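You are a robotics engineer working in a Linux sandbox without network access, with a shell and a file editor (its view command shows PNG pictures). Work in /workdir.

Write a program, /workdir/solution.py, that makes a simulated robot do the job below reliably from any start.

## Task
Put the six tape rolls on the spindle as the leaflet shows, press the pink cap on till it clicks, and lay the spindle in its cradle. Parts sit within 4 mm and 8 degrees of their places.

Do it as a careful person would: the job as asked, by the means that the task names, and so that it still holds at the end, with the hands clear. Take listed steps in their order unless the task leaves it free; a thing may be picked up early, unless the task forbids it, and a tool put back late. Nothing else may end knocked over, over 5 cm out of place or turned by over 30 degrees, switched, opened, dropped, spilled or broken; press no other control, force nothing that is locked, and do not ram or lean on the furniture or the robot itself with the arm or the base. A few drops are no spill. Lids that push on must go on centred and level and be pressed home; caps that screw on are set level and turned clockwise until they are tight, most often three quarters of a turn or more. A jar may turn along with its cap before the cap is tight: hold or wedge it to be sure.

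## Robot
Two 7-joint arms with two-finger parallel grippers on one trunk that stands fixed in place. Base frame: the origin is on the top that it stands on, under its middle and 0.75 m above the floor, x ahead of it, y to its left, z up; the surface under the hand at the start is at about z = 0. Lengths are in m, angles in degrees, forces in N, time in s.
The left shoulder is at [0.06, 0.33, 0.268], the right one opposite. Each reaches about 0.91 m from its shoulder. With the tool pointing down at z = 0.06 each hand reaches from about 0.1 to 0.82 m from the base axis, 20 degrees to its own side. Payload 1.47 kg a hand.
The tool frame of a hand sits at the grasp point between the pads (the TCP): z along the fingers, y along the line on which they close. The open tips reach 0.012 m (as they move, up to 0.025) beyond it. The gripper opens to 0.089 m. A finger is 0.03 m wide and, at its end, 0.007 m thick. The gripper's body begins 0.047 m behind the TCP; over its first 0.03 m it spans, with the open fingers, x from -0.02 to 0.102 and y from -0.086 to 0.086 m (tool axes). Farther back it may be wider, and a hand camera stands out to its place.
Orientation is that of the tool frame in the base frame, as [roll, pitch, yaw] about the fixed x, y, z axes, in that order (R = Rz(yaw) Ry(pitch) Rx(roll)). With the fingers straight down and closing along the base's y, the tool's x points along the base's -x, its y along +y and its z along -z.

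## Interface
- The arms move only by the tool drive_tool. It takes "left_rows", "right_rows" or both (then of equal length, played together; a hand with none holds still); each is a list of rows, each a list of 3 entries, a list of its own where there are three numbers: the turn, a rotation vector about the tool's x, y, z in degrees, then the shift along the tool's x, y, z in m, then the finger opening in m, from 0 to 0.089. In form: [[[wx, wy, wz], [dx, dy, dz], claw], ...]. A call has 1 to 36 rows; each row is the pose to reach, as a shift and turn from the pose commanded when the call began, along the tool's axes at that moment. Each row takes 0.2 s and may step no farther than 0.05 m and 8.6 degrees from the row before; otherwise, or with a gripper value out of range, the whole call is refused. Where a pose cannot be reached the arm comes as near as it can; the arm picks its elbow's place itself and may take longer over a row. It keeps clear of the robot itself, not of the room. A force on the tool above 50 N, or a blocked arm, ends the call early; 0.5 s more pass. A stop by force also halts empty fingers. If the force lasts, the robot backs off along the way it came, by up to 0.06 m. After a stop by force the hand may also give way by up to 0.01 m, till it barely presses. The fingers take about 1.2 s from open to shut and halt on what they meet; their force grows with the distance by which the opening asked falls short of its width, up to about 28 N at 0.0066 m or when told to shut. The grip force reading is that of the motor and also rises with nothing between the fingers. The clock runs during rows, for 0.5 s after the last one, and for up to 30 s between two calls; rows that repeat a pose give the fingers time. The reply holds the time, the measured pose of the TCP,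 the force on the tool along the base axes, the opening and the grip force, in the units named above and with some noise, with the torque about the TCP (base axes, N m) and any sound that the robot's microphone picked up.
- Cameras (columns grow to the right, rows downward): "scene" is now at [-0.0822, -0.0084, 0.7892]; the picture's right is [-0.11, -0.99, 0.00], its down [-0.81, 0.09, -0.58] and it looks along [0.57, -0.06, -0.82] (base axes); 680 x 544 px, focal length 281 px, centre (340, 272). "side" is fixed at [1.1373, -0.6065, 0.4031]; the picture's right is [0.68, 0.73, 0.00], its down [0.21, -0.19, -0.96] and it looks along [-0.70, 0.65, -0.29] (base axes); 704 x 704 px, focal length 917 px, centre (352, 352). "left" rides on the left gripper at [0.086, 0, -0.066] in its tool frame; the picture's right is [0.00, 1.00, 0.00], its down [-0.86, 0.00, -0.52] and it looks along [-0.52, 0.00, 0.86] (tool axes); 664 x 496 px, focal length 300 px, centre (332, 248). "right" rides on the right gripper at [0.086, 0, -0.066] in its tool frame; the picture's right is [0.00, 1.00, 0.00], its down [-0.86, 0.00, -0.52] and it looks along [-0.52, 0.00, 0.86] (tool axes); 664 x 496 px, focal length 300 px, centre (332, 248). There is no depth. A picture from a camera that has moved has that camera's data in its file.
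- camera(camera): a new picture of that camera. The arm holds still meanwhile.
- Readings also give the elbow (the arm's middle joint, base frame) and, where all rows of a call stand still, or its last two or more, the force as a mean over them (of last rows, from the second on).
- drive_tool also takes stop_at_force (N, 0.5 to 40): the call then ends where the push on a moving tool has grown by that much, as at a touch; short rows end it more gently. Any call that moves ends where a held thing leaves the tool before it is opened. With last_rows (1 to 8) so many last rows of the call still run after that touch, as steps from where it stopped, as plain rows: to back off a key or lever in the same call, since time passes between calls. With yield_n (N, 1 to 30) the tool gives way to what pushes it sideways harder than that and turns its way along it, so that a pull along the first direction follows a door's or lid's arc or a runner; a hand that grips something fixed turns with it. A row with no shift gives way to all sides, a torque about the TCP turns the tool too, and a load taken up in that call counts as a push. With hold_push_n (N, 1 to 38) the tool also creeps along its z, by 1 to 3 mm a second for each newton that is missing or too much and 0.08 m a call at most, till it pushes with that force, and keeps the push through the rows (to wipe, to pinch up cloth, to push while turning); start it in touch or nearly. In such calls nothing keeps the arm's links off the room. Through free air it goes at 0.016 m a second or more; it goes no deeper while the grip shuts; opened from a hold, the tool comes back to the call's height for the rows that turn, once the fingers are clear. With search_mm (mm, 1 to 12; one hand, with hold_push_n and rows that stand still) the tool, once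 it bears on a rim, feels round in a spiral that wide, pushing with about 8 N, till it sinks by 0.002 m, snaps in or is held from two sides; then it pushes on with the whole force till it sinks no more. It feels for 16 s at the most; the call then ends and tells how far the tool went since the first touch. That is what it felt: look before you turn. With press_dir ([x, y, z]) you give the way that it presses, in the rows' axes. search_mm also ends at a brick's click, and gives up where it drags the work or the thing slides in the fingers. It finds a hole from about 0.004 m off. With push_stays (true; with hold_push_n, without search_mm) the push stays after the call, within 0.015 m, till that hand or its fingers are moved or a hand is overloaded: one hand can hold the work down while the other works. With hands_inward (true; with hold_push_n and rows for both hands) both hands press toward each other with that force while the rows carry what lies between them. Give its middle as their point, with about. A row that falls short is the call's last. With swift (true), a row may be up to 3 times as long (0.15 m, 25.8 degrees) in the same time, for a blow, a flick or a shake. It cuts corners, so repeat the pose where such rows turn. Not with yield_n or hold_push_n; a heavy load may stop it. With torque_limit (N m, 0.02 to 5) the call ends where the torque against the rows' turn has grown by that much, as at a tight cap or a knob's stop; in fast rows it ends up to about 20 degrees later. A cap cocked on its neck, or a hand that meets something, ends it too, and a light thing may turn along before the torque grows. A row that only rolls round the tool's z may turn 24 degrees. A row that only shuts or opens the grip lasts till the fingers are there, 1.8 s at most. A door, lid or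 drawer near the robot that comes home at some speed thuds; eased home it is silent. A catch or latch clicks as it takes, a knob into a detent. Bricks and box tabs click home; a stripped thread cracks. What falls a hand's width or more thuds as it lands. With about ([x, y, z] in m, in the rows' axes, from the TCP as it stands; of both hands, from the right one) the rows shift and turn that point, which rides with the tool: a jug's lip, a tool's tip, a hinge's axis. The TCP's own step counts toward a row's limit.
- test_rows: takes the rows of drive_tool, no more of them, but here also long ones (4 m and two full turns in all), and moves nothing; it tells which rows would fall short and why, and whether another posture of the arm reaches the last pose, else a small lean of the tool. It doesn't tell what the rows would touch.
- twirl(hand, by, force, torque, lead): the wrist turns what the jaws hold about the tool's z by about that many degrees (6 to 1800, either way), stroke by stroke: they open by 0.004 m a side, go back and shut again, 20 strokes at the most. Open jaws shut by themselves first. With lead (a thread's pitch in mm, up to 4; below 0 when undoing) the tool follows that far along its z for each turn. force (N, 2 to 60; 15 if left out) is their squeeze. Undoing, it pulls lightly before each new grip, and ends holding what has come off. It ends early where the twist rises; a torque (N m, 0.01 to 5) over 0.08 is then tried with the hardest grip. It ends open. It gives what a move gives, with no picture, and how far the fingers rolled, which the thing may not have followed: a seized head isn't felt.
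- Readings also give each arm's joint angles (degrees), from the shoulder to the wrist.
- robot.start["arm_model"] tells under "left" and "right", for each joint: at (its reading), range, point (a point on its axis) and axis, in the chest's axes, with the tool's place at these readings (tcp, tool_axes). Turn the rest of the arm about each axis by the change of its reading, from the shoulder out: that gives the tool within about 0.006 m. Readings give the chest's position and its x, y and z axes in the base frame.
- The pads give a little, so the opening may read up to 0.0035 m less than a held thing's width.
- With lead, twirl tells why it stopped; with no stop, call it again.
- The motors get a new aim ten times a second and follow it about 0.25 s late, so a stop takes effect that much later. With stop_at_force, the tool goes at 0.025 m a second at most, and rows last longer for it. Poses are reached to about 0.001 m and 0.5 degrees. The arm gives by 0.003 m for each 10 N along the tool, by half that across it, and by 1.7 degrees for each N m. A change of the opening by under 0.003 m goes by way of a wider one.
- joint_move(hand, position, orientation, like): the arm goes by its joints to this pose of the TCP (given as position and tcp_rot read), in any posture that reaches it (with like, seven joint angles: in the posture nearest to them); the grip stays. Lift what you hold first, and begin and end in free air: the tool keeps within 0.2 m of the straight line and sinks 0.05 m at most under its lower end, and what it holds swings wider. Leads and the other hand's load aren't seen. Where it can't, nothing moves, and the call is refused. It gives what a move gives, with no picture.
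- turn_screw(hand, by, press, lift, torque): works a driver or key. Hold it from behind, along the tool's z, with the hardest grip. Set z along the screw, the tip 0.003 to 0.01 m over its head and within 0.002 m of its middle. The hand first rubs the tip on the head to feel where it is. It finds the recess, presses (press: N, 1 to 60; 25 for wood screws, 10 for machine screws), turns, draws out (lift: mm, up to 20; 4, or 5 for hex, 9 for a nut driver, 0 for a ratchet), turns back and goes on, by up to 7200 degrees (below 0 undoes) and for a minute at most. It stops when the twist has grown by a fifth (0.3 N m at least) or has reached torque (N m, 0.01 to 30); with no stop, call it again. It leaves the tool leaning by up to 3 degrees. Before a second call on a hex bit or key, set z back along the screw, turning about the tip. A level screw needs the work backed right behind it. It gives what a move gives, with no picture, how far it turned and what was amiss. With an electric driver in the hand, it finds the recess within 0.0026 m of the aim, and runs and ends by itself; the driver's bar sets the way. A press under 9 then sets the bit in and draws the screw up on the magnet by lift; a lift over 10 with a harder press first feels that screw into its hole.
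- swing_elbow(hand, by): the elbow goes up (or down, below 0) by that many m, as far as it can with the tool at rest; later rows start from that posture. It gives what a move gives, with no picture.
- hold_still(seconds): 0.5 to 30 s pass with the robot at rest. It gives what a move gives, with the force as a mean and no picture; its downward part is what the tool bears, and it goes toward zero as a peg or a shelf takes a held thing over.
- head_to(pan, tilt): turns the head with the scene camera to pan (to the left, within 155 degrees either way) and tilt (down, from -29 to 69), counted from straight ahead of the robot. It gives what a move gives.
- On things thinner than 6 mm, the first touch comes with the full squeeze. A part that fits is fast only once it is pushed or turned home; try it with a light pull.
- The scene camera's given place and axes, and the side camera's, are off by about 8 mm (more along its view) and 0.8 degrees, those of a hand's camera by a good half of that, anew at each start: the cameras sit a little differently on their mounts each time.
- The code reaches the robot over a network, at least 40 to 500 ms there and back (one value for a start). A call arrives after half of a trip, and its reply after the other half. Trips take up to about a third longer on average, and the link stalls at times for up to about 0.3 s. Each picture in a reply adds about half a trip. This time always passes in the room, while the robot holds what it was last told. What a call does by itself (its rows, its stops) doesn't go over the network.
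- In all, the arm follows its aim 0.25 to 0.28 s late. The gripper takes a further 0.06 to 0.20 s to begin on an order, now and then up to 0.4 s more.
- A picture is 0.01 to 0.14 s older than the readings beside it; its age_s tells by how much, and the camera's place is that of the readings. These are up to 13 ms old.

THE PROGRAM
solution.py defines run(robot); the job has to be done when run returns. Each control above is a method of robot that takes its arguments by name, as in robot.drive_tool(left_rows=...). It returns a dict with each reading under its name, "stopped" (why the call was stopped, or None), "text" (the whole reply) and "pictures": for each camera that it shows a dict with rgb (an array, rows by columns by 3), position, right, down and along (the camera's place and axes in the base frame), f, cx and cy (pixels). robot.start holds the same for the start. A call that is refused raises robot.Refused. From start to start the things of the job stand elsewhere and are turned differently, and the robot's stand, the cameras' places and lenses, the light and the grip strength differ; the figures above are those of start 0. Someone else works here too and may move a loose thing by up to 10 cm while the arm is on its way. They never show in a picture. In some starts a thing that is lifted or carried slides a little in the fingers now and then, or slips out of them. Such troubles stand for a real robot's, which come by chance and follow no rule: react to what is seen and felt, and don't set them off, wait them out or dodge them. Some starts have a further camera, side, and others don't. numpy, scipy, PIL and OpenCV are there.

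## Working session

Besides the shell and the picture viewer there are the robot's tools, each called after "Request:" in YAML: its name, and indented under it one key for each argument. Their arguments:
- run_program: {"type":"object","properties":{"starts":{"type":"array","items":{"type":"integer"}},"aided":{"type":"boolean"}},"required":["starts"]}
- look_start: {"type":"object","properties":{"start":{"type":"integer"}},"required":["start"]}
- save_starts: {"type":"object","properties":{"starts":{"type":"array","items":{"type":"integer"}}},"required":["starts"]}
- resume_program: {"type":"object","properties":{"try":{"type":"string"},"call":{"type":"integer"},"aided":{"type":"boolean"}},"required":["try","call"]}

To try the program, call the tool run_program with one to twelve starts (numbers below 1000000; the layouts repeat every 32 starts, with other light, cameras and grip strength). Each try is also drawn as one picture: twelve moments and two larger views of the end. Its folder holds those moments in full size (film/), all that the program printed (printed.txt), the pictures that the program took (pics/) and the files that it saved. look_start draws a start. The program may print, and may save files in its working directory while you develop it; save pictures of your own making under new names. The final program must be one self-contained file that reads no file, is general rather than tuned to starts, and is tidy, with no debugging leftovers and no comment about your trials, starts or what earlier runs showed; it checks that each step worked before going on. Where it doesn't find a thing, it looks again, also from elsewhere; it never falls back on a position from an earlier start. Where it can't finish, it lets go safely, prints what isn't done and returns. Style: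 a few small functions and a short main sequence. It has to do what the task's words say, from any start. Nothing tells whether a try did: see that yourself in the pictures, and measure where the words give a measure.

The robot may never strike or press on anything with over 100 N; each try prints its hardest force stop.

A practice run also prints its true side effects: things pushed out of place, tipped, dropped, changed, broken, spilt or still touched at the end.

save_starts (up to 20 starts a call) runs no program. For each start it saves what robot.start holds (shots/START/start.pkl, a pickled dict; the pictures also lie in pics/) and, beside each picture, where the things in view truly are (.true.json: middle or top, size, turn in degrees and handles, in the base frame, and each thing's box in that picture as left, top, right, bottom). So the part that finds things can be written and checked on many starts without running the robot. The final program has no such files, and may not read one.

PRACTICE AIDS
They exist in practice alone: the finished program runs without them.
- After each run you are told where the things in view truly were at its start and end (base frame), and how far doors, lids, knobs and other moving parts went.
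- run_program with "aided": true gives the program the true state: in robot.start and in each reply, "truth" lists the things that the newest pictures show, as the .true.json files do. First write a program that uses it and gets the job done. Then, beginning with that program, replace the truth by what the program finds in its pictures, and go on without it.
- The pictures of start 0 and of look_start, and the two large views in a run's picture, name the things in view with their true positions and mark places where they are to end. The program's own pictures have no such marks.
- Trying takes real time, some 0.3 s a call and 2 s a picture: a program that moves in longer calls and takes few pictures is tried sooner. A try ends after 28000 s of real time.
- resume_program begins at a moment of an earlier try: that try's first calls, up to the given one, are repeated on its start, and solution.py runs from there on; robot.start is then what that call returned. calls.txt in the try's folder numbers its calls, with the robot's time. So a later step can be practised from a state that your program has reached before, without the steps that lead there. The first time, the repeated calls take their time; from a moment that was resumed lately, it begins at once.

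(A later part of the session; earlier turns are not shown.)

```bash
sed -n 330,700p /workdir/solution.py
```

```text
        column, row = np.moveaxis(self.project(points) + 0.5, -1, 0)
        return layer[row.clip(0, layer.shape[0] - 1).astype(int), column.clip(0, layer.shape[1] - 1).astype(int)]

    @cached_property
    def colours(self):
        """The colour number of each pixel, -1 where the picture tells nothing."""
        hue, saturation, value = cv2.split(cv2.cvtColor(self.image * self.arm.gains, cv2.COLOR_RGB2HSV))
        colours = PALETTE[hue.round().astype(int), (100 * saturation).round().astype(int)]
        return np.where(self.open & (value > 25), colours, np.int8(-1))

    def suits(self, thing, points):
        """Whether the picture has one of the thing's colours where these points show."""
        return np.array([name in thing.colours for name in SHADES] + [False])[self.at(self.colours, points)]

    @cached_property
    def edginess(self):
        """For each pixel, the edge near it: its strength (0 to 1) times cos and sin of twice its normal's angle."""
        across, down = (cv2.Sobel(np.log(self.image + 20), -1, *order) / 8 for order in ((1, 0), (0, 1)))
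        doubled = np.stack([across ** 2 - down ** 2, 2 * across * down], -1).sum(2)
        strength = (across ** 2 + down ** 2).sum(2, keepdims=True)
        return doubled / (strength + 0.003) * self.open[..., None]

    def shown(self, points, covers):
        """The numbers of the points that lie in the picture and are hidden by none of these things."""
        shown, eye = np.flatnonzero(self.at(self.open, points)), self.pose[:3, 3]
        rays = points[:, None] + (eye - points[:, None]) * np.geomspace(0.004, 0.8, 50)[:, None]
        for cover in covers:
            shown = shown[(cover.distance(rays[shown], within=0) > -0.1 * MM).all(1)]
        return shown

    def contour(self, thing, others):
        """The points of the thing's edges that show here (in its frame), and the edges' normals in the picture."""
        points, directions = thing.outline(self.pose[:3, 3])
        world = placed(thing.pose, points)
        shown = self.shown(world, [thing, *others])
        shown = shown[np.unique(self.project(world[shown]) // 2.5, axis=0, return_index=True)[1]]  # none twice
        along = self.project(placed(thing.pose, points + 0.1 * MM * directions)) - self.project(world)
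        return points[shown], unit(along[shown, ::-1] * [-1, 1])

    def edges(self, points, normals, reach):
        """How far (pixels) along each normal the nearest clear edge lies, and how clear it is (0 to 1)."""
        steps = np.arange(-reach - 1, reach + 1.1, 0.5)
        pixels = self.project(points)[:, None] + steps[:, None] * normals[:, None]
        beside = normals[:, None, ::-1] * [-1, 1]
        profile = np.mean([cv2.remap(self.image, (pixels + side * beside).astype(np.float32), None, cv2.INTER_CUBIC,
                                     borderMode=cv2.BORDER_REPLICATE) for side in (-1, 0, 1)], 0)
        slope = norm(profile[:, 2:] - profile[:, :-2], axis=2)
        before, middle, after, steps = slope[:, :-2], slope[:, 1:-1], slope[:, 2:], steps[2:-2]
        peaks = np.minimum(middle, 40) * ((middle >= before) & (middle >= after))
        best = np.arange(len(points)), (peaks * np.exp(-(steps / reach) ** 2)).argmax(1)
        fine = 0.25 * (before - after) / np.minimum(before - 2 * middle + after, -1e-6)
        return steps[best[1]] + fine[best].clip(-0.25, 0.25), (peaks[best] / 12).clip(0, 1)

    def leverage(self, points, normals, frame):
        """How far (pixels) the points move along their normals for each unit of a twist in this frame."""
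        local = placed(inv(self.pose), points)
        push = np.c_[normals, -(normals * local[:, :2]).sum(1) / local[:, 2]] * self.focal / local[:, 2:]
        push = push @ self.pose[:3, :3].T @ frame[:3, :3]
        return np.c_[push, np.radians(np.cross(placed(inv(frame), points), push))]


def search(thing, views, backdrop=None, region=WORKPLACE):
    """Yield the poses on the table at which the thing's colours fill its shape best, and not its surroundings."""
    step = 0.004 if np.ptp(thing.bounds) < 0.2 else 0.01
    top = max(placed(lie, thing.corners)[:, 2].max() for lie in thing.lies)
    cells = grid(np.arange(0, top + step, step), *(np.arange(*ends, step) for ends in region.T))[..., [1, 2, 0]]
    printed = placed(backdrop.pose, backdrop.outline(np.zeros(3))[0]) if backdrop else np.zeros((0, 3))
    seen = np.array([view.at((view.colours >= 0) & (view.cover(printed) == 0), cells) for view in views])
    suited = seen & [view.suits(thing, cells) for view in views]
    rim, (_, rows, columns, _) = int(2 * abs(thing.bounds).max() / step) + 4, cells.shape
    shares = np.pad((suited.sum(0) / (seen.sum(0) + 0.5)) ** 2, [(0, 0), (rim, rim), (rim, rim)], "edge")

    def share(points):
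        steps = (points / step).round().astype(int)
        return sum(shares[max(z, 0), rim + x:, rim + y:][:rows, :columns] for x, y, z in steps) / len(points)

    scores, shell = [], thing.scatter(step, 3 * step)
    for lie in thing.lies:
        inside, outside = placed(lie, thing.filling), placed(lie, shell)
        beside = outside[(outside[:, 2] > inside[:, 2].min()) & (outside[:, 2] < inside[:, 2].max())]
        scores.append(share(inside) - share(beside[:150]))
    scores = np.array(scores)
    for tried in range(1, 9):
        lie, x, y = np.unravel_index(scores.argmax(), scores.shape)
        yield shift(*cells[0, x, y]) @ thing.lies[lie]
        scores[:, max(x - tried, 0):x + tried + 1, max(y - tried, 0):y + tried + 1] = -1


def nudge(thing, views, slack, others, chance):
    """Try poses around the thing's pose, ever closer, and keep the one that suits edges and colours best."""
    start, total = thing.pose, np.zeros(6)
    for spread in (1, 0.6, 0.35, 0.2):
        steps = total + chance.normal(size=(500, 6)) * spread * (slack > 0)
        steps[0] = total
        poses, score = start @ twist(steps * slack), -0.004 * (steps ** 2).sum(1)
        for view in views:
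            points, normals = view.contour(thing, others)
            points, (x, y) = points[::len(points) // 150 + 1], normals[::len(points) // 150 + 1].T
            blur = max(1, spread * view.scale(thing))
            edginess = cv2.GaussianBlur(view.edginess, (0, 0), blur) * blur ** 0.5
            edges = view.at(edginess, placed(poses, points)) * np.c_[x * x - y * y, 2 * x * y]
            score += edges.sum((1, 2)) / (len(points) + 10)
            score += 0.5 * view.suits(thing, placed(poses, thing.filling[:80])).mean(1)
        total, thing.pose = steps[score.argmax()], poses[score.argmax()]


def align(thing, views, slack, others=(), reaches=(2, 1.2, 0.7, 0.4, 0), mount_slack=np.zeros(6)):
    """Move the thing, and the cameras on their mounts, till its outline lies on edges within these reaches (mm)."""
    slack, total = np.r_[slack, mount_slack], np.zeros(12)
    for reach in np.maximum(np.median([view.scale(thing) for view in views]) * np.array(reaches), 2):
        rows = [np.zeros((0, 14))]
        for view in views:
            points, normals = view.contour(thing, others)
            if len(points):
                points = placed(thing.pose, points)
                of_thing, of_camera = (view.leverage(points, normals, frame) for frame in (thing.pose, view.pose))
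                rows.append(np.c_[of_thing, -of_camera, np.transpose(view.edges(points, normals, reach))])
        rows, step = np.vstack(rows), np.zeros(12)
        leverage, offset, clarity = rows[:, :12] * slack, rows[:, 12], rows[:, 13]
        for _ in range(6):
            weighted = leverage.T * clarity / (1 + ((offset - leverage @ step) * 4 / reach) ** 2)
            step = np.linalg.solve(weighted @ leverage + np.eye(12), weighted @ offset - total)
        total += step
        thing.pose = thing.pose @ twist((step * slack)[:6])
        views[0].arm.mount = views[0].arm.mount @ twist((step * slack)[6:])
    return (clarity * (abs(offset - leverage @ step) < 0.8)).sum() / (len(offset) + 10)


def colour_share(thing, views, others):
    """The share of the thing that shows in its proper colour."""
    points = placed(thing.pose, thing.filling)
    suits = np.concatenate([view.suits(thing, points[view.shown(points, others)]) for view in views])
    return (suits.sum() + 4) / (len(suits) + 8)


def slack_of(*limits):
    """How far a pose may be off in the thing's own frame, from three shifts in mm and three turns."""
    return np.array(limits) * [MM, MM, MM, 1, 1, 1]


def measure(thing, views, slack, others=(), offsets=(0,)):
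    """Refine the thing's pose. Returns how well the pictures bear it out, from 0 to 1.

    Further fits begin at these offsets (mm) along its z, and at the best fit so far, till a clear one comes twice.
    """
    def fit(bonus=0):
        support = align(thing, views, slack / 3, others) * min(1, colour_share(thing, views, others) / 0.4)
        return support + bonus, support, thing.pose

    start, chance, best = thing.pose, np.random.default_rng(0), fit(bonus=0.05)
    for offset, afresh in product(offsets, (True, False)):
        thing.pose = start @ shift(z=offset * MM) if afresh else best[2]
        nudge(thing, views, slack, others, chance)
        new = fit()
        twice, best = norm((new[2] - best[2])[:3, 3]) < 0.7 * MM, max(best, new, key=lambda result: result[0])
        if twice and best[1] > CLEARLY:
            break
    _, support, thing.pose = best
    return support


def calibrate(arms, views, mat):
    """Balance the cameras on the mat's colour, then find the mat and the cameras' true places on the hands."""
    middle = grid(np.linspace(0.36, 0.54, 12), np.linspace(-0.15, 0.15, 20), [0]).reshape(-1, 3)
    own = {arm: [view for view in views if view.arm is arm] for arm in arms}
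    for arm in arms:
        rgb = np.vstack([view.at(view.image, middle)[view.at(view.open, middle)] for view in own[arm]]) + 1
        arm.gains = np.float32(MAT_RGB / np.median(rgb / rgb.mean(1, keepdims=True), axis=0))
    for mat.pose in search(mat, views):
        for arm in arms:
            arm.mount = np.eye(4)
        if all(align(mat, own[arm], slack_of(8, 8, 0.5, 0, 0, 2), (), (32, 24, 17, 13, 9, 5, 3, 2, 0),
                     slack_of(6, 6, 8, 1, 1, 1)) > 0.45 for arm in arms):
            return
    raise Trouble("the mat was not found")


def find(thing, views, leaflet, others, hints):
    """Look for the thing at the hinted poses, then all over the workplace. Its pose is None if it was not seen."""
    found = [(SURE, None)]
    for thing.pose in chain(hints, search(thing, views, leaflet)):
        nearness = [view.at(view.open, placed(thing.pose, thing.corners)).mean() * view.scale(thing) for view in views]
        nearest = [views[number] for number in np.argsort(nearness)[-6:]]
        found.append((measure(thing, nearest, slack_of(3, 3, 3, 9, 9, 5), others), thing.pose))
        if found[-1][0] > CLEARLY:
            break
    thing.pose = max(found, key=lambda result: result[0])[1]


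def find_leaflet(leaflet, views):
    """The leaflet is found by its foot, which stands out against the table."""
    foot = Prism([(0, 0), (40, 0), (40, 12), (6, 12)], *leaflet.bounds[:, 0] / MM)
    for leaflet.pose in search(Thing("foot", ["white"], [foot], leaflet.lies), views, region=BACK_STRIP):
        if measure(leaflet, views, slack_of(15, 8, 0, 0, 0, 2)) > 0.25:
            return
    leaflet.pose = None


# ---------------------------------------------------------------- the arms

WIDE_OPEN = 0.089
FINGER_GAP = 0.016  # how much wider than a thing the fingers open
STANDOFF = shift(z=-0.06)  # from where the hand goes straight in to a grasp


class Arm:
    """One arm with its hand, its camera, and the thing that it holds."""

    def __init__(self, robot, side, sounds):
        self.robot, self.side, self.sign, self.sounds = robot, side, 1 if side == "left" else -1, sounds
        self.reading, self.load, self.grip = robot.start, None, None
        self.aim, self.claw = self.pose, WIDE_OPEN  # the pose and the opening that were last commanded
        self.mount, self.gains = np.eye(4), None  # the camera's true place on the hand, and its colour balance
        model, chest = robot.start["arm_model"][side], np.array(robot.start["chest position"])
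        self.zero, self.limits = np.array(model["at"]), np.array(model["range"])
        self.points, self.axes = model["point"] + chest, unit(np.array(model["axis"]))
        self.tool = shift(*model["tcp"] + chest)
        self.tool[:3, :3] = Rotation.from_matrix(np.transpose(model["tool_axes"])).as_matrix()

    def read(self, name):
        return np.array(self.reading[f"{self.side}_{name}"])

    @property
    def opening(self):
        return float(self.read("gripper_width"))

    @property
    def pose(self):
        pose = shift(*self.read("position"))
        pose[:3, :3] = Rotation.from_euler("xyz", self.read("tcp_rot"), degrees=True).as_matrix()
        return pose

    def links(self, joints):
        """For rows of joint angles: a point on each joint's axis, the axes, and the tool's pose."""
        link, points, axes = np.tile(np.eye(4), (len(joints), 1, 1)), [], []
        for point, axis, angles in zip(self.points, self.axes, (joints - self.zero).T):
            points.append(placed(link, point[None])[:, 0])
            axes.append(link[:, :3, :3] @ axis)
            link = link @ shift(*point) @ turn(*np.outer(axis, angles)) @ shift(*-point)
        return np.stack(points, 1), np.stack(axes, 1), link @ self.tool

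    def first_guess(self, poses, swing):
        """Elbow-up joint angles for these poses, with the first joint swung inward from the wrist's bearing."""
        x, y, _ = (poses[:, :3, 3] - 0.25 * poses[:, :3, 2] - self.points[0]).T
        bearing = -self.sign * np.degrees(np.arctan2(y, x))
        across = poses[:, :3, 1]
        roll = bearing + self.sign * np.degrees(np.arctan2(across[:, 0], -across[:, 1]))
        return np.stack(np.broadcast_arrays(bearing + swing, 10, 0, 110, 0, 60, roll), 1).astype(float)

    def solve(self, poses, joints):
        """The joint angles that reach the poses with the first joint kept, and how near its limits each set is."""
        joints = joints.copy()
        for _ in range(25):
            points, axes, tool = self.links(joints)
            error = np.c_[(poses - tool)[:, :3, 3], 0.3 * np.radians(turn_of(poses @ inv(tool)))]
            effect = np.concatenate([np.cross(axes, tool[:, None, :3, 3] - points), 0.3 * axes], 2)[:, 1:]
            step = np.linalg.solve(effect @ effect.swapaxes(1, 2) + 1e-4 * np.eye(6), effect @ error[..., None])[..., 0]
            joints[:, 1:] += np.degrees(step / np.maximum(1, abs(step).max(1, keepdims=True) / 0.4))
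        joints[:, 6] = (joints[:, 6] + 180) % 360 - 180
        spare = np.minimum(joints - self.limits[:, 0], self.limits[:, 1] - joints).min(1)
        spare = np.minimum(spare, 130 - abs(joints[:, [2, 4]]).max(1))
        return joints, np.where(norm(error, axis=1) < 0.001, spare, -1)

    def balls(self, joints):
        """Middles of the balls of 0.055 m radius that cover the arm's links."""
        points, axes, _ = self.links(joints)
        _, shoulder, upper, elbow, wrist, _, flange = np.moveaxis(points, 1, 0)
        _, inward, up, outward, ahead, across, down = np.moveaxis(-self.sign * axes, 1, 0)
        bends = np.stack([shoulder + 0.08 * inward, shoulder + 0.08 * inward + 0.15 * up, shoulder + 0.21 * up, upper,
                          elbow, elbow - 0.08 * outward, wrist - 0.25 * ahead - 0.05 * outward, wrist - 0.18 * ahead,
                          wrist - 0.06 * across, wrist, flange - 0.1 * down, flange - 0.02 * down], 1)
        return np.concatenate([bends, (bends[:, 1:] + bends[:, :-1]) / 2], 1)

    def outfit(self):
        """Points on the hand and on what it holds in the tool frame, and the room that each is to keep."""
        points, room = hand_points(self.opening)
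        if self.load:
            held = placed(self.grip, self.load.outline(np.zeros(3))[0][::5])
            return np.vstack([points, held]), np.r_[room, np.full(len(held), MM)]
        return points, room

    def note(self, reading):
        """Take in a reply. Returns why the move was stopped, if it was."""
        self.reading = reading
        self.sounds += re.findall("snap|pop", str(reading.get("heard")))
        if reading["stopped"] or norm((self.aim - self.pose)[:3, 3]) > 0.003:
            self.aim = self.pose
        if self.load and self.opening < self.load.width - 0.008:
            lost, self.load = self.load, None
            lost.pose = None
            raise Trouble(f"the {lost.name} is not in the fingers")
        if self.load:
            self.load.pose = self.pose @ self.grip
        return reading["stopped"]

    def play(self, steps, **options):
        rows = [[step[3:], step[:3], self.claw] for step in np.asarray(steps, float).tolist()]
        reading = self.robot.drive_tool(**{f"{self.side}_rows": rows}, **options)
        self.aim = self.aim @ twist(steps[-1])
        return self.note(reading)

    def way_to(self, pose):
        way = inv(self.aim) @ pose
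        return np.r_[way[:3, 3], turn_of(way)]

    def drive(self, pose):
        """Go straight to a pose through free air, easing in and out."""
        way = self.way_to(pose)
        count = min(int(1.6 * max(norm(way[:3]) / 0.025, norm(way[3:]) / 6)) + 2, 35)
        shares = (1 - np.cos(np.linspace(0, np.pi, count + 1)[1:])) / 2
        if stop := self.play(np.outer(np.r_[shares, 1], way)):
            raise Trouble(f"the {self.side} arm was stopped: {stop}")

    def creep(self, pose, force, stride=0.004):
        """Go slowly to a pose, or till the tool meets this force. Returns whether it met it."""
        way = self.way_to(pose)
        count = min(int(max(norm(way[:3]) / stride, norm(way[3:]) / 3)) + 1, 35)
        return bool(self.play(np.outer(np.r_[1:count + 1, count] / count, way), stop_at_force=force))

    def set_fingers(self, opening):
        self.claw = opening
        self.play(np.zeros((2, 6)))

    def grab(self, thing):
        self.set_fingers(0)
        self.load, self.grip = thing, levelled(inv(self.pose) @ thing.pose, (0, 1, 0)) @ turn(z=90)

    def release(self):
        """Open the fingers and draw back from the load."""
        opening, self.load = self.load.width + FINGER_GAP, None
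        self.set_fingers(opening)
        self.drive(self.pose @ STANDOFF)

    def swing_to(self, joints):
        pose = self.links(joints[None])[2][0]
        angles = Rotation.from_matrix(pose[:3, :3]).as_euler("xyz", degrees=True)
        reading = self.robot.joint_move(hand=self.side, position=pose[:3, 3].tolist(), orientation=angles.tolist(),
                                        like=joints.tolist())
        self.aim = pose
        if stop := self.note(reading):
            raise Trouble(f"the {self.side} arm was stopped: {stop}")

    def look(self):
        self.note(self.robot.hold_still(seconds=0.5))
        return View(self, self.robot.camera(camera=self.side)["pictures"][self.side])

    def holding(self, pose):
        """The tool's pose that puts the load at this pose."""
        return pose @ inv(self.grip)


# ---------------------------------------------------------------- moving among the things

LANE = (-0.27, 0.55)  # each arm keeps between these distances to its own side of the trunk
PARK = (0.44, 0.37, 0.3, 0, 0)  # x, y to the arm's side, z, yaw to the arm's side, pitch
LOOKOUTS = np.array([(0.42, 0.18, 0.3, -170, 0), (0.46, 0.06, 0.26, -90, 0), (0.55, 0.14, 0.26, 0, 0),
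                     (0.43, 0.02, 0.22, 30, 25), (0.44, 0.28, 0.28, 90, 0)])
ELSEWHERE = np.outer([0, 1, -1], [0.015, 0.03, -0.01, 20, 5])  # how the lookouts change from survey to survey
HOVER = 0.01  # from how high above the mat a thing is set down by touch
SPOTS = grid(np.linspace(0, 0.09, 4), np.linspace(-0.19, 0.19, 13), [HOVER]).reshape(-1, 3)  # in the mat's frame
SLIDES = np.array([0, 0.09, -0.09, 0.18, -0.18, 0.27, -0.27])  # where a load is looked for, in shares of its length


class Bench:
    """Both arms and all the things, as last seen."""

    def __init__(self, robot):
        self.sounds = []  # the snaps and pops that were heard
        self.arms, self.things = [Arm(robot, side, self.sounds) for side in ("left", "right")], catalogue()
        self.mounted = []  # the colours of the rolls that are on the spindle
        self.setbacks = 0  # how often the step at hand has failed
```

```bash
sed -n 700,1065p /workdir/solution.py; cp /workdir/solution.py /workdir/dev/final_v2.py; md5sum /workdir/solution.py
```

```text
        self.setbacks = 0  # how often the step at hand has failed

    def __getitem__(self, key):
        if self.things[key].pose is None:
            raise Trouble(f"the {self.things[key].name} was not found")
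        return self.things[key]

    @property
    def clicked(self):
        return self.sounds[-1:] == ["snap"]

    def holder(self, thing):
        return next((arm for arm in self.arms if arm.load is thing), None)

    def known(self, *ignored):
        return [thing for thing in self.things.values() if thing.pose is not None and thing not in ignored]

    def standing(self, *ignored):
        return [thing for thing in self.known(*ignored) if not self.holder(thing)]

    def covers(self, thing):
        """The things that may hide some of this one."""
        return self.known(thing, self.things["mat"], self.things["leaflet"])

    def sits(self, key, base, seat):
        """Whether a round thing is let go at this pose on the base thing, however it is turned about its axis."""
        thing, base = self.things[key], self.things[base]
        if thing.pose is None or base.pose is None or self.holder(thing):
            return False
        off = inv(base.pose @ seat) @ thing.pose
        return norm(off[:2, 3]) < 0.003 and abs(off[2, 3]) < 0.004 and norm(off[:2, 2]) < 0.1

    def resting(self, thing):
        """The thing's pose, raised by as much as it seems to sink into the mat or the table."""
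        edges = placed(thing.pose, thing.outline(np.zeros(3))[0])
        return shift(z=-min(self["mat"].distance(edges).min(), edges[:, 2].min(), 0)) @ thing.pose

    def crowding(self, points, margin, wanted, ignored=None, arm=None):
        """A cost for each way (stops by points): 0 with the wanted room beyond the margin, endless inside it."""
        reach = np.max(margin) + wanted
        x, y, z = np.moveaxis(points, -1, 0)
        low, high = (np.stack([end(x, -1), end(y, -1), end(z, -1)], -1) for end in (np.min, np.max))
        walls = [z, arm.sign * y - LANE[0], LANE[1] - arm.sign * y] if arm else [z]
        rooms = [(wall - margin).min(-1) for wall in walls]
        for thing in self.standing(ignored):
            corners = placed(thing.pose, thing.corners)
            near = ((corners.max(0) + reach > low) & (corners.min(0) - reach < high)).all(-1)
            rooms.append(np.full(near.shape, wanted))
            rooms[-1][near] = (thing.distance(points[near], reach) - margin).min(-1)
        rooms = np.min(rooms, -1)
        return np.where(rooms.min(0) > 0, 2 * (np.clip(1 - rooms / wanted, 0, 1) ** 2).sum(0), np.inf)

    def above(self, arm, poses, extra=0):
        """The poses, raised till the hand and its load pass over everything but the leaflet."""
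        tops = [placed(thing.pose, thing.corners)[:, 2].max() for thing in self.standing(self.things["leaflet"])]
        lowest = placed(poses, arm.outfit()[0])[..., 2].min(-1)
        return shift(z=np.maximum(max(tops, default=0.15) + 0.03 + extra - lowest, 0)) @ poses

    def hand_cost(self, poses, thing):
        """How tight it is for the hand to come to these grasps of a thing, from above or from its standoff.

        After setbacks it makes do with less room, so that the fingers may brush past a neighbour.
        """
        cost, leeway = np.where(poses[:, 2, 2] < -0.1, 0, np.inf), np.clip(self.setbacks - 1, 0, 5) * MM
        way = [poses, poses @ shift(z=-0.03), poses @ STANDOFF, shift(z=0.05) @ poses,
               shift(z=0.05) @ poses @ STANDOFF, shift(z=0.1) @ poses]
        for stops, opening in ((poses[:, None], thing.width), (np.stack(way, 1), thing.width + FINGER_GAP)):
            free, (points, room) = np.isfinite(cost), hand_points(opening)
            tightness = self.crowding(placed(stops[free], points), room - leeway, 0.015 + leeway, thing)
            cost[free] = np.maximum(cost[free], tightness)
        return cost

    def postures(self, arm, poses, entries, cost=0):
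        """For each pose, a cost and the best joint angles above its entry, from which it is reached straight."""
        cost, joints = cost + np.zeros(len(poses)), np.zeros((len(poses), 7))
        free = np.flatnonzero(np.isfinite(cost))
        if len(free):
            swings = np.repeat([0, 20, 40, -20], len(free))
            low, high = (np.tile(each, (4, 1, 1)) for each in (poses[free], self.above(arm, entries[free])))
            upper, upper_spare = arm.solve(high, arm.first_guess(high, swings))
            back, back_spare = arm.solve(low @ STANDOFF, upper)
            lower, lower_spare = arm.solve(low, back)
            spare = np.min([upper_spare, back_spare, lower_spare], 0)
            strain = np.where(spare > 6, np.clip(1 - spare / 35, 0, 1) ** 2 * 2, np.inf)
            strain += abs(swings) / 100 + np.clip(25 - upper[:, 0], 0, None) / 30 + abs(lower[:, 1]) / 100
            strain += self.crowding(np.stack([*map(arm.balls, (upper, back, lower))], 1), 0.055, 0.04, arm=arm)
            strain += abs(upper - arm.read("joint angles")).max(1) / 600
            strain += np.random.default_rng(self.setbacks).uniform(0, self.setbacks / 2, len(strain))
            best = strain.reshape(4, -1).argmin(0) * len(free) + np.arange(len(free))
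            cost[free], joints[free] = cost[free] + strain[best], upper[best]
        return cost, joints

    def travel(self, arm, joints):
        """Rise, then swing to these joint angles' pose, at a height at which the whole way is free."""
        goal, (points, room) = arm.links(joints[None])[2], arm.outfit()
        for extra in (0, 0.04, 0.1, 0.16):
            ends = self.above(arm, np.array([arm.pose, goal[0]]), extra)
            first, last = arm.solve(ends, np.array([arm.read("joint angles"), joints]))[0]
            way = np.linspace(first, last, 16)
            if np.isfinite(self.crowding(placed(arm.links(way)[2], points)[None], room + 0.012, 0.01)):
                if ends[0, 2, 3] > arm.pose[2, 3] + 0.003:
                    arm.drive(ends[0])
                with suppress(arm.robot.Refused):
                    for leg in np.linspace(first, last, int(abs(last - first).max() / 100) + 2)[1:]:
                        arm.swing_to(leg)
                    return
        raise Trouble(f"the {arm.side} arm has no free way")

    def station(self, arm, x, y, z, yaw, pitch):
        pose = (shift(x, arm.sign * y, z) @ hand_down(arm.sign * yaw, pitch))[None]
        cost, joints = self.postures(arm, pose, pose)
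        if np.isfinite(cost[0]) and norm(arm.way_to(pose[0])[:3]) > 0.005:
            self.travel(arm, joints[0])

    def park(self, busy=None):
        """Bring the arms to their own sides, the one that is farther in first."""
        for arm in sorted(self.arms, key=lambda arm: arm.sign * arm.pose[1, 3]):
            if arm is not busy:
                self.station(arm, *PARK)

    def plan_grasp(self, thing, goals):
        """The arm, grasp and joint angles with which a thing is best picked up to be put at one of these poses."""
        likings, grasps = (np.array(column) for column in zip(*thing.grasps))
        grasps = turn(z=AROUND + 4 * self.setbacks) @ grasps[:, None]
        picks, puts = (thing.pose @ grasps).reshape(-1, 4, 4), (goals @ grasps[:, :, None]).reshape(-1, 4, 4)
        pick_room, put_room, plans = self.hand_cost(picks, thing), self.hand_cost(puts, thing), []
        for arm in self.arms:
            put_cost = self.postures(arm, puts, puts, put_room)[0].reshape(len(grasps), -1).min(1)
            cost = pick_room + np.repeat(likings + put_cost, len(AROUND))
            cost, joints = self.postures(arm, picks, picks @ STANDOFF, cost)
            plans.append((cost.min(), arm, grasps.reshape(-1, 4, 4)[cost.argmin()], joints[cost.argmin()]))
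        cost, *plan = min(plans, key=lambda plan: plan[0])
        if not np.isfinite(cost):
            raise Trouble(f"no hand can get at the {thing.name}")
        return plan

    def take(self, thing, goals):
        """Pick a thing up in such a way that it can be put at one of these poses. Returns the arm."""
        if self.holder(thing):
            return self.holder(thing)
        self.free_hands()
        thing.pose = levelled(self.resting(thing))
        arm, grasp, joints = self.plan_grasp(thing, goals)
        self.park(busy=arm)
        self.travel(arm, joints)
        arm.claw = thing.width + FINGER_GAP
        self.check(thing, arm.look(), slack_of(2, 2, 1, 3, 3, 0))
        arm.drive(thing.pose @ grasp @ STANDOFF)
        for short in (0.03, 0):
            self.check(thing, arm.look(), slack_of(2, 2, 1, 3, 3, 0))
            if arm.creep(thing.pose @ grasp @ shift(z=-short), 5):
                arm.drive(arm.pose @ shift(z=-0.03))
                raise Trouble(f"the fingers met something at the {thing.name}")
        arm.grab(thing)
        arm.creep(shift(z=0.02) @ arm.pose, 15)
        return arm

    def check(self, thing, view, slack, least=LIKELY, offsets=(0, 0, 0)):
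        """Measure a thing anew in a close picture."""
        before = thing.pose
        if measure(thing, [view], slack, self.covers(thing), offsets) < least:
            thing.pose = before
            raise Trouble(f"the {thing.name} is not where it should be")

    def sight(self, arm, base, slack):
        """Measure how the load sits in the fingers, in which it may have slid, and the base thing if enough shows."""
        view, length = arm.look(), np.ptp(arm.load.bounds[:, 2]) / MM
        self.check(arm.load, view, slack_of(4, 0.5, 4, 1, 6, 0), offsets=length * SLIDES)
        arm.grip = inv(arm.pose) @ arm.load.pose
        if len(view.contour(base, self.covers(base))[0]) > 50:
            self.check(base, view, slack)

    def bring(self, arm, base, goals):
        """Carry the load to above one of these poses on the base thing. Returns that pose."""
        goals = (goals[:, None] @ turn(z=AROUND)).reshape(-1, 4, 4)
        puts = arm.holding(base.pose @ goals)
        cost, joints = self.postures(arm, puts, puts, self.hand_cost(puts, arm.load))
        if not np.isfinite(cost.min()):
            raise Trouble(f"the {arm.load.name} cannot be brought to the {base.name} as it is held")
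        self.park(busy=arm)
        self.travel(arm, joints[cost.argmin()])
        return goals[cost.argmin()]

    def set_aside(self, thing):
        """Bring a thing to just above one of the roomiest spots of the mat, and lower it till it touches."""
        mat, goals = self["mat"], (shift(*SPOTS.T)[:, None] @ thing.rests).reshape(-1, 4, 4)
        edges = placed(mat.pose @ goals, thing.outline(np.zeros(3))[0][::10])
        room = np.min([other.distance(edges, 0.1) for other in self.standing(thing, mat)], (0, 2))
        goals = goals[np.argsort(-room)[:len(goals) // 4]]
        arm = self.take(thing, mat.pose @ goals[:6])
        put = arm.holding(mat.pose @ self.bring(arm, mat, goals))
        arm.drive(shift(z=0.025) @ put)
        arm.creep(shift(z=-HOVER - 0.003) @ put, 3, 0.003)
        arm.release()

    def free_hands(self):
        for arm in self.arms:
            if arm.load:
                self.set_aside(arm.load)

    def look_round(self, attempt):
        """Pictures of the table from each free hand."""
        views, free = [], [arm for arm in self.arms if not arm.load]
        for arm in free:
            arm.set_fingers(min(arm.opening + FINGER_GAP, WIDE_OPEN))
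        self.park()
        for arm in free:
            arm.set_fingers(WIDE_OPEN)
            for lookout in (*LOOKOUTS + ELSEWHERE[attempt % 3], PARK):
                self.station(arm, *lookout)
                views.append(arm.look())
        return views

    def locate(self, key, views, hints=()):
        thing = self.things[key]
        if not self.holder(thing):
            hints = [pose for pose in (thing.pose, *hints) if pose is not None]
            find(thing, views, self["leaflet"], self.covers(thing), hints)

    def survey(self, attempt):
        """Find all things, from other places at each attempt."""
        views, things = self.look_round(attempt), self.things
        if things["socket"].pose is None:
            calibrate(self.arms, views, things["mat"])
            things["socket"].pose = things["mat"].pose @ shift(x=SOCKET_X * MM)
        find_leaflet(things["leaflet"], views)
        self.locate("cradle", views)
        if self.clicked:
            return self.locate("rack", views)
        things["rack"].pose = None
        self.locate("spindle", views)
        on_spindle = self.sits("spindle", "socket", IN_SOCKET)
        self.mounted = self.mounted if on_spindle else []
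        for colour, seat in SEATS.items():
            if colour not in self.mounted:
                heights = np.arange(seat, 66, 9) * MM
                self.locate(colour, views, things["spindle"].pose @ shift(z=heights) if on_spindle else ())


# ---------------------------------------------------------------- the job

ATTEMPTS = 12
STAYS = slack_of(1, 1, 0.3, 0, 0, 0)  # how far off the socket may be
SWAYS = slack_of(1.5, 1.5, 0.3, 1, 1, 0)  # and the spindle in the socket
STANDS = slack_of(2, 2, 0.5, 1, 1, 1.5)  # and the cradle
SETTLES = slack_of(1.5, 1.5, 2, 2, 2, 0)  # and a thing that was let go
PECKS = np.array([(0, 0), (0, 0), (1.2, 0), (-1.2, 0), (0, 1.2), (0, -1.2), (1.6, 1.6), (-1.6, -1.6), (1.6, -1.6),
                  (-1.6, 1.6)]) * MM  # where a part is tried, from where it seems to fit


def height_on(base, thing):
    return (inv(base.pose) @ thing.pose)[2, 3]


def slide_on(bench, thing, base, goals, entry, slack):
    """Fetch a thing and lower it to a goal on the base thing; the two first meet with it at the height `entry`."""
    arm = bench.take(thing, base.pose @ goals)
    goal = bench.bring(arm, base, goals)

    def at(height, peck=(0, 0)):
        return arm.holding(base.pose @ shift(*peck, height - goal[2, 3]) @ goal)

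    bench.sight(arm, base, slack)
    for peck in PECKS:
        arm.creep(at(entry + 0.008), 6)
        bench.sight(arm, base, slack)
        arm.creep(at(entry + 0.003, peck), 6)
        arm.creep(at(entry - 0.007, peck), 6, 0.0012)
        if height_on(base, thing) < entry - 0.005:
            arm.creep(at(goal[2, 3], peck), 5, 0.002)
            bench.sight(arm, base, slack)
            if height_on(base, thing) < goal[2, 3] + 0.005:
                return arm
    raise Trouble(f"the {thing.name} does not go in")


def confirm(bench, arm, key, base, seat):
    """See that a thing that was let go has come to rest at its seat on the base thing."""
    thing = bench[key]
    thing.pose = bench[base].pose @ seat
    bench.check(thing, arm.look(), SETTLES, SURE)
    if not bench.sits(key, base, seat):
        raise Trouble(f"the {thing.name} has not settled")
    bench.setbacks = 0


def stand_spindle(bench):
    """Clear the socket's surroundings and stand the spindle in it, flange down."""
    if bench.sits("spindle", "socket", IN_SOCKET):
        return
    for colour in SEATS:
        if norm((bench[colour].pose - bench["socket"].pose)[:2, 3]) < 0.06:
            bench.set_aside(bench[colour])
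    arm = slide_on(bench, bench["spindle"], bench["socket"], IN_SOCKET[None], IN_SOCKET[2, 3] + 0.014, STAYS)
    arm.release()
    confirm(bench, arm, "spindle", "socket", IN_SOCKET)


def thread(bench, colour):
    """Slide a roll onto the spindle as far as the palm allows; it glides the rest of the way."""
    seat = shift(z=SEATS[colour] * MM)
    if not bench.sits(colour, "spindle", seat):
        goals = shift(z=max(SEATS[colour] + 1, 11) * MM) @ EITHER_SIDE_UP
        arm = slide_on(bench, bench[colour], bench["spindle"], goals, 0.055, SWAYS)
        arm.release()
        confirm(bench, arm, colour, "spindle", seat)
    bench.mounted.append(colour)


def press_cap(bench):
    """Slide the cap onto the spindle's pin and press ever harder till it clicks. All parts then move as one."""
    goals = shift(z=(SEATS["pink"] + 7) * MM) @ EITHER_SIDE_UP
    arm = slide_on(bench, bench["pink"], bench["spindle"], goals, 0.072, SWAYS)
    for force in (10, 14, 18, 23, 29, 36):
        if not bench.clicked:
            arm.creep(shift(z=-0.02) @ arm.aim, force, 0.0008)
    if not bench.clicked:
        arm.release()
        raise Trouble("the cap has not clicked home")
    bench.things["rack"].pose = bench["spindle"].pose
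    for key in ("spindle", *SEATS):
        bench.things[key].pose = None
    arm.release()
    confirm(bench, arm, "rack", "socket", IN_SOCKET)


def lay_down(bench):
    """Lift the loaded spindle out of the socket and lay its pins in the cradle's slots."""
    if bench.sits("rack", "cradle", IN_CRADLE):
        return
    goals = shift(z=-MM) @ turn(z=[0, 180]) @ IN_CRADLE
    arm = slide_on(bench, bench["rack"], bench["cradle"], goals, 0.076, STANDS)
    arm.release()
    confirm(bench, arm, "rack", "cradle", IN_CRADLE)


def assemble(bench):
    """Do what is still to be done."""
    if not bench.clicked:
        stand_spindle(bench)
        for colour in ROLLS[len(bench.mounted):]:
            thread(bench, colour)
        press_cap(bench)
    lay_down(bench)
    if not bench.clicked:
        raise Trouble("the cap has come loose")


def run(robot):
    bench, troubles = Bench(robot), (Trouble, robot.Refused)
    for attempt in range(ATTEMPTS):
        try:
            bench.survey(attempt)
            if bench.setbacks > 2:
                bench.free_hands()
            assemble(bench)
            break
        except troubles as trouble:
            print(f"Setback: {trouble}.")
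            bench.setbacks += 1
    else:
        missing = [f"{colour} roll" for colour in ROLLS[len(bench.mounted):]] + ["cap"] * (not bench.clicked)
        print(f"Not done: the spindle is not in its cradle. Not fitted: {', '.join(missing) or 'nothing'}.")
    for last_step in (bench.free_hands, bench.park):
        with suppress(*troubles):
            last_step()
ebee7765307043d5748af6d86cc0da49  /workdir/solution.py
```

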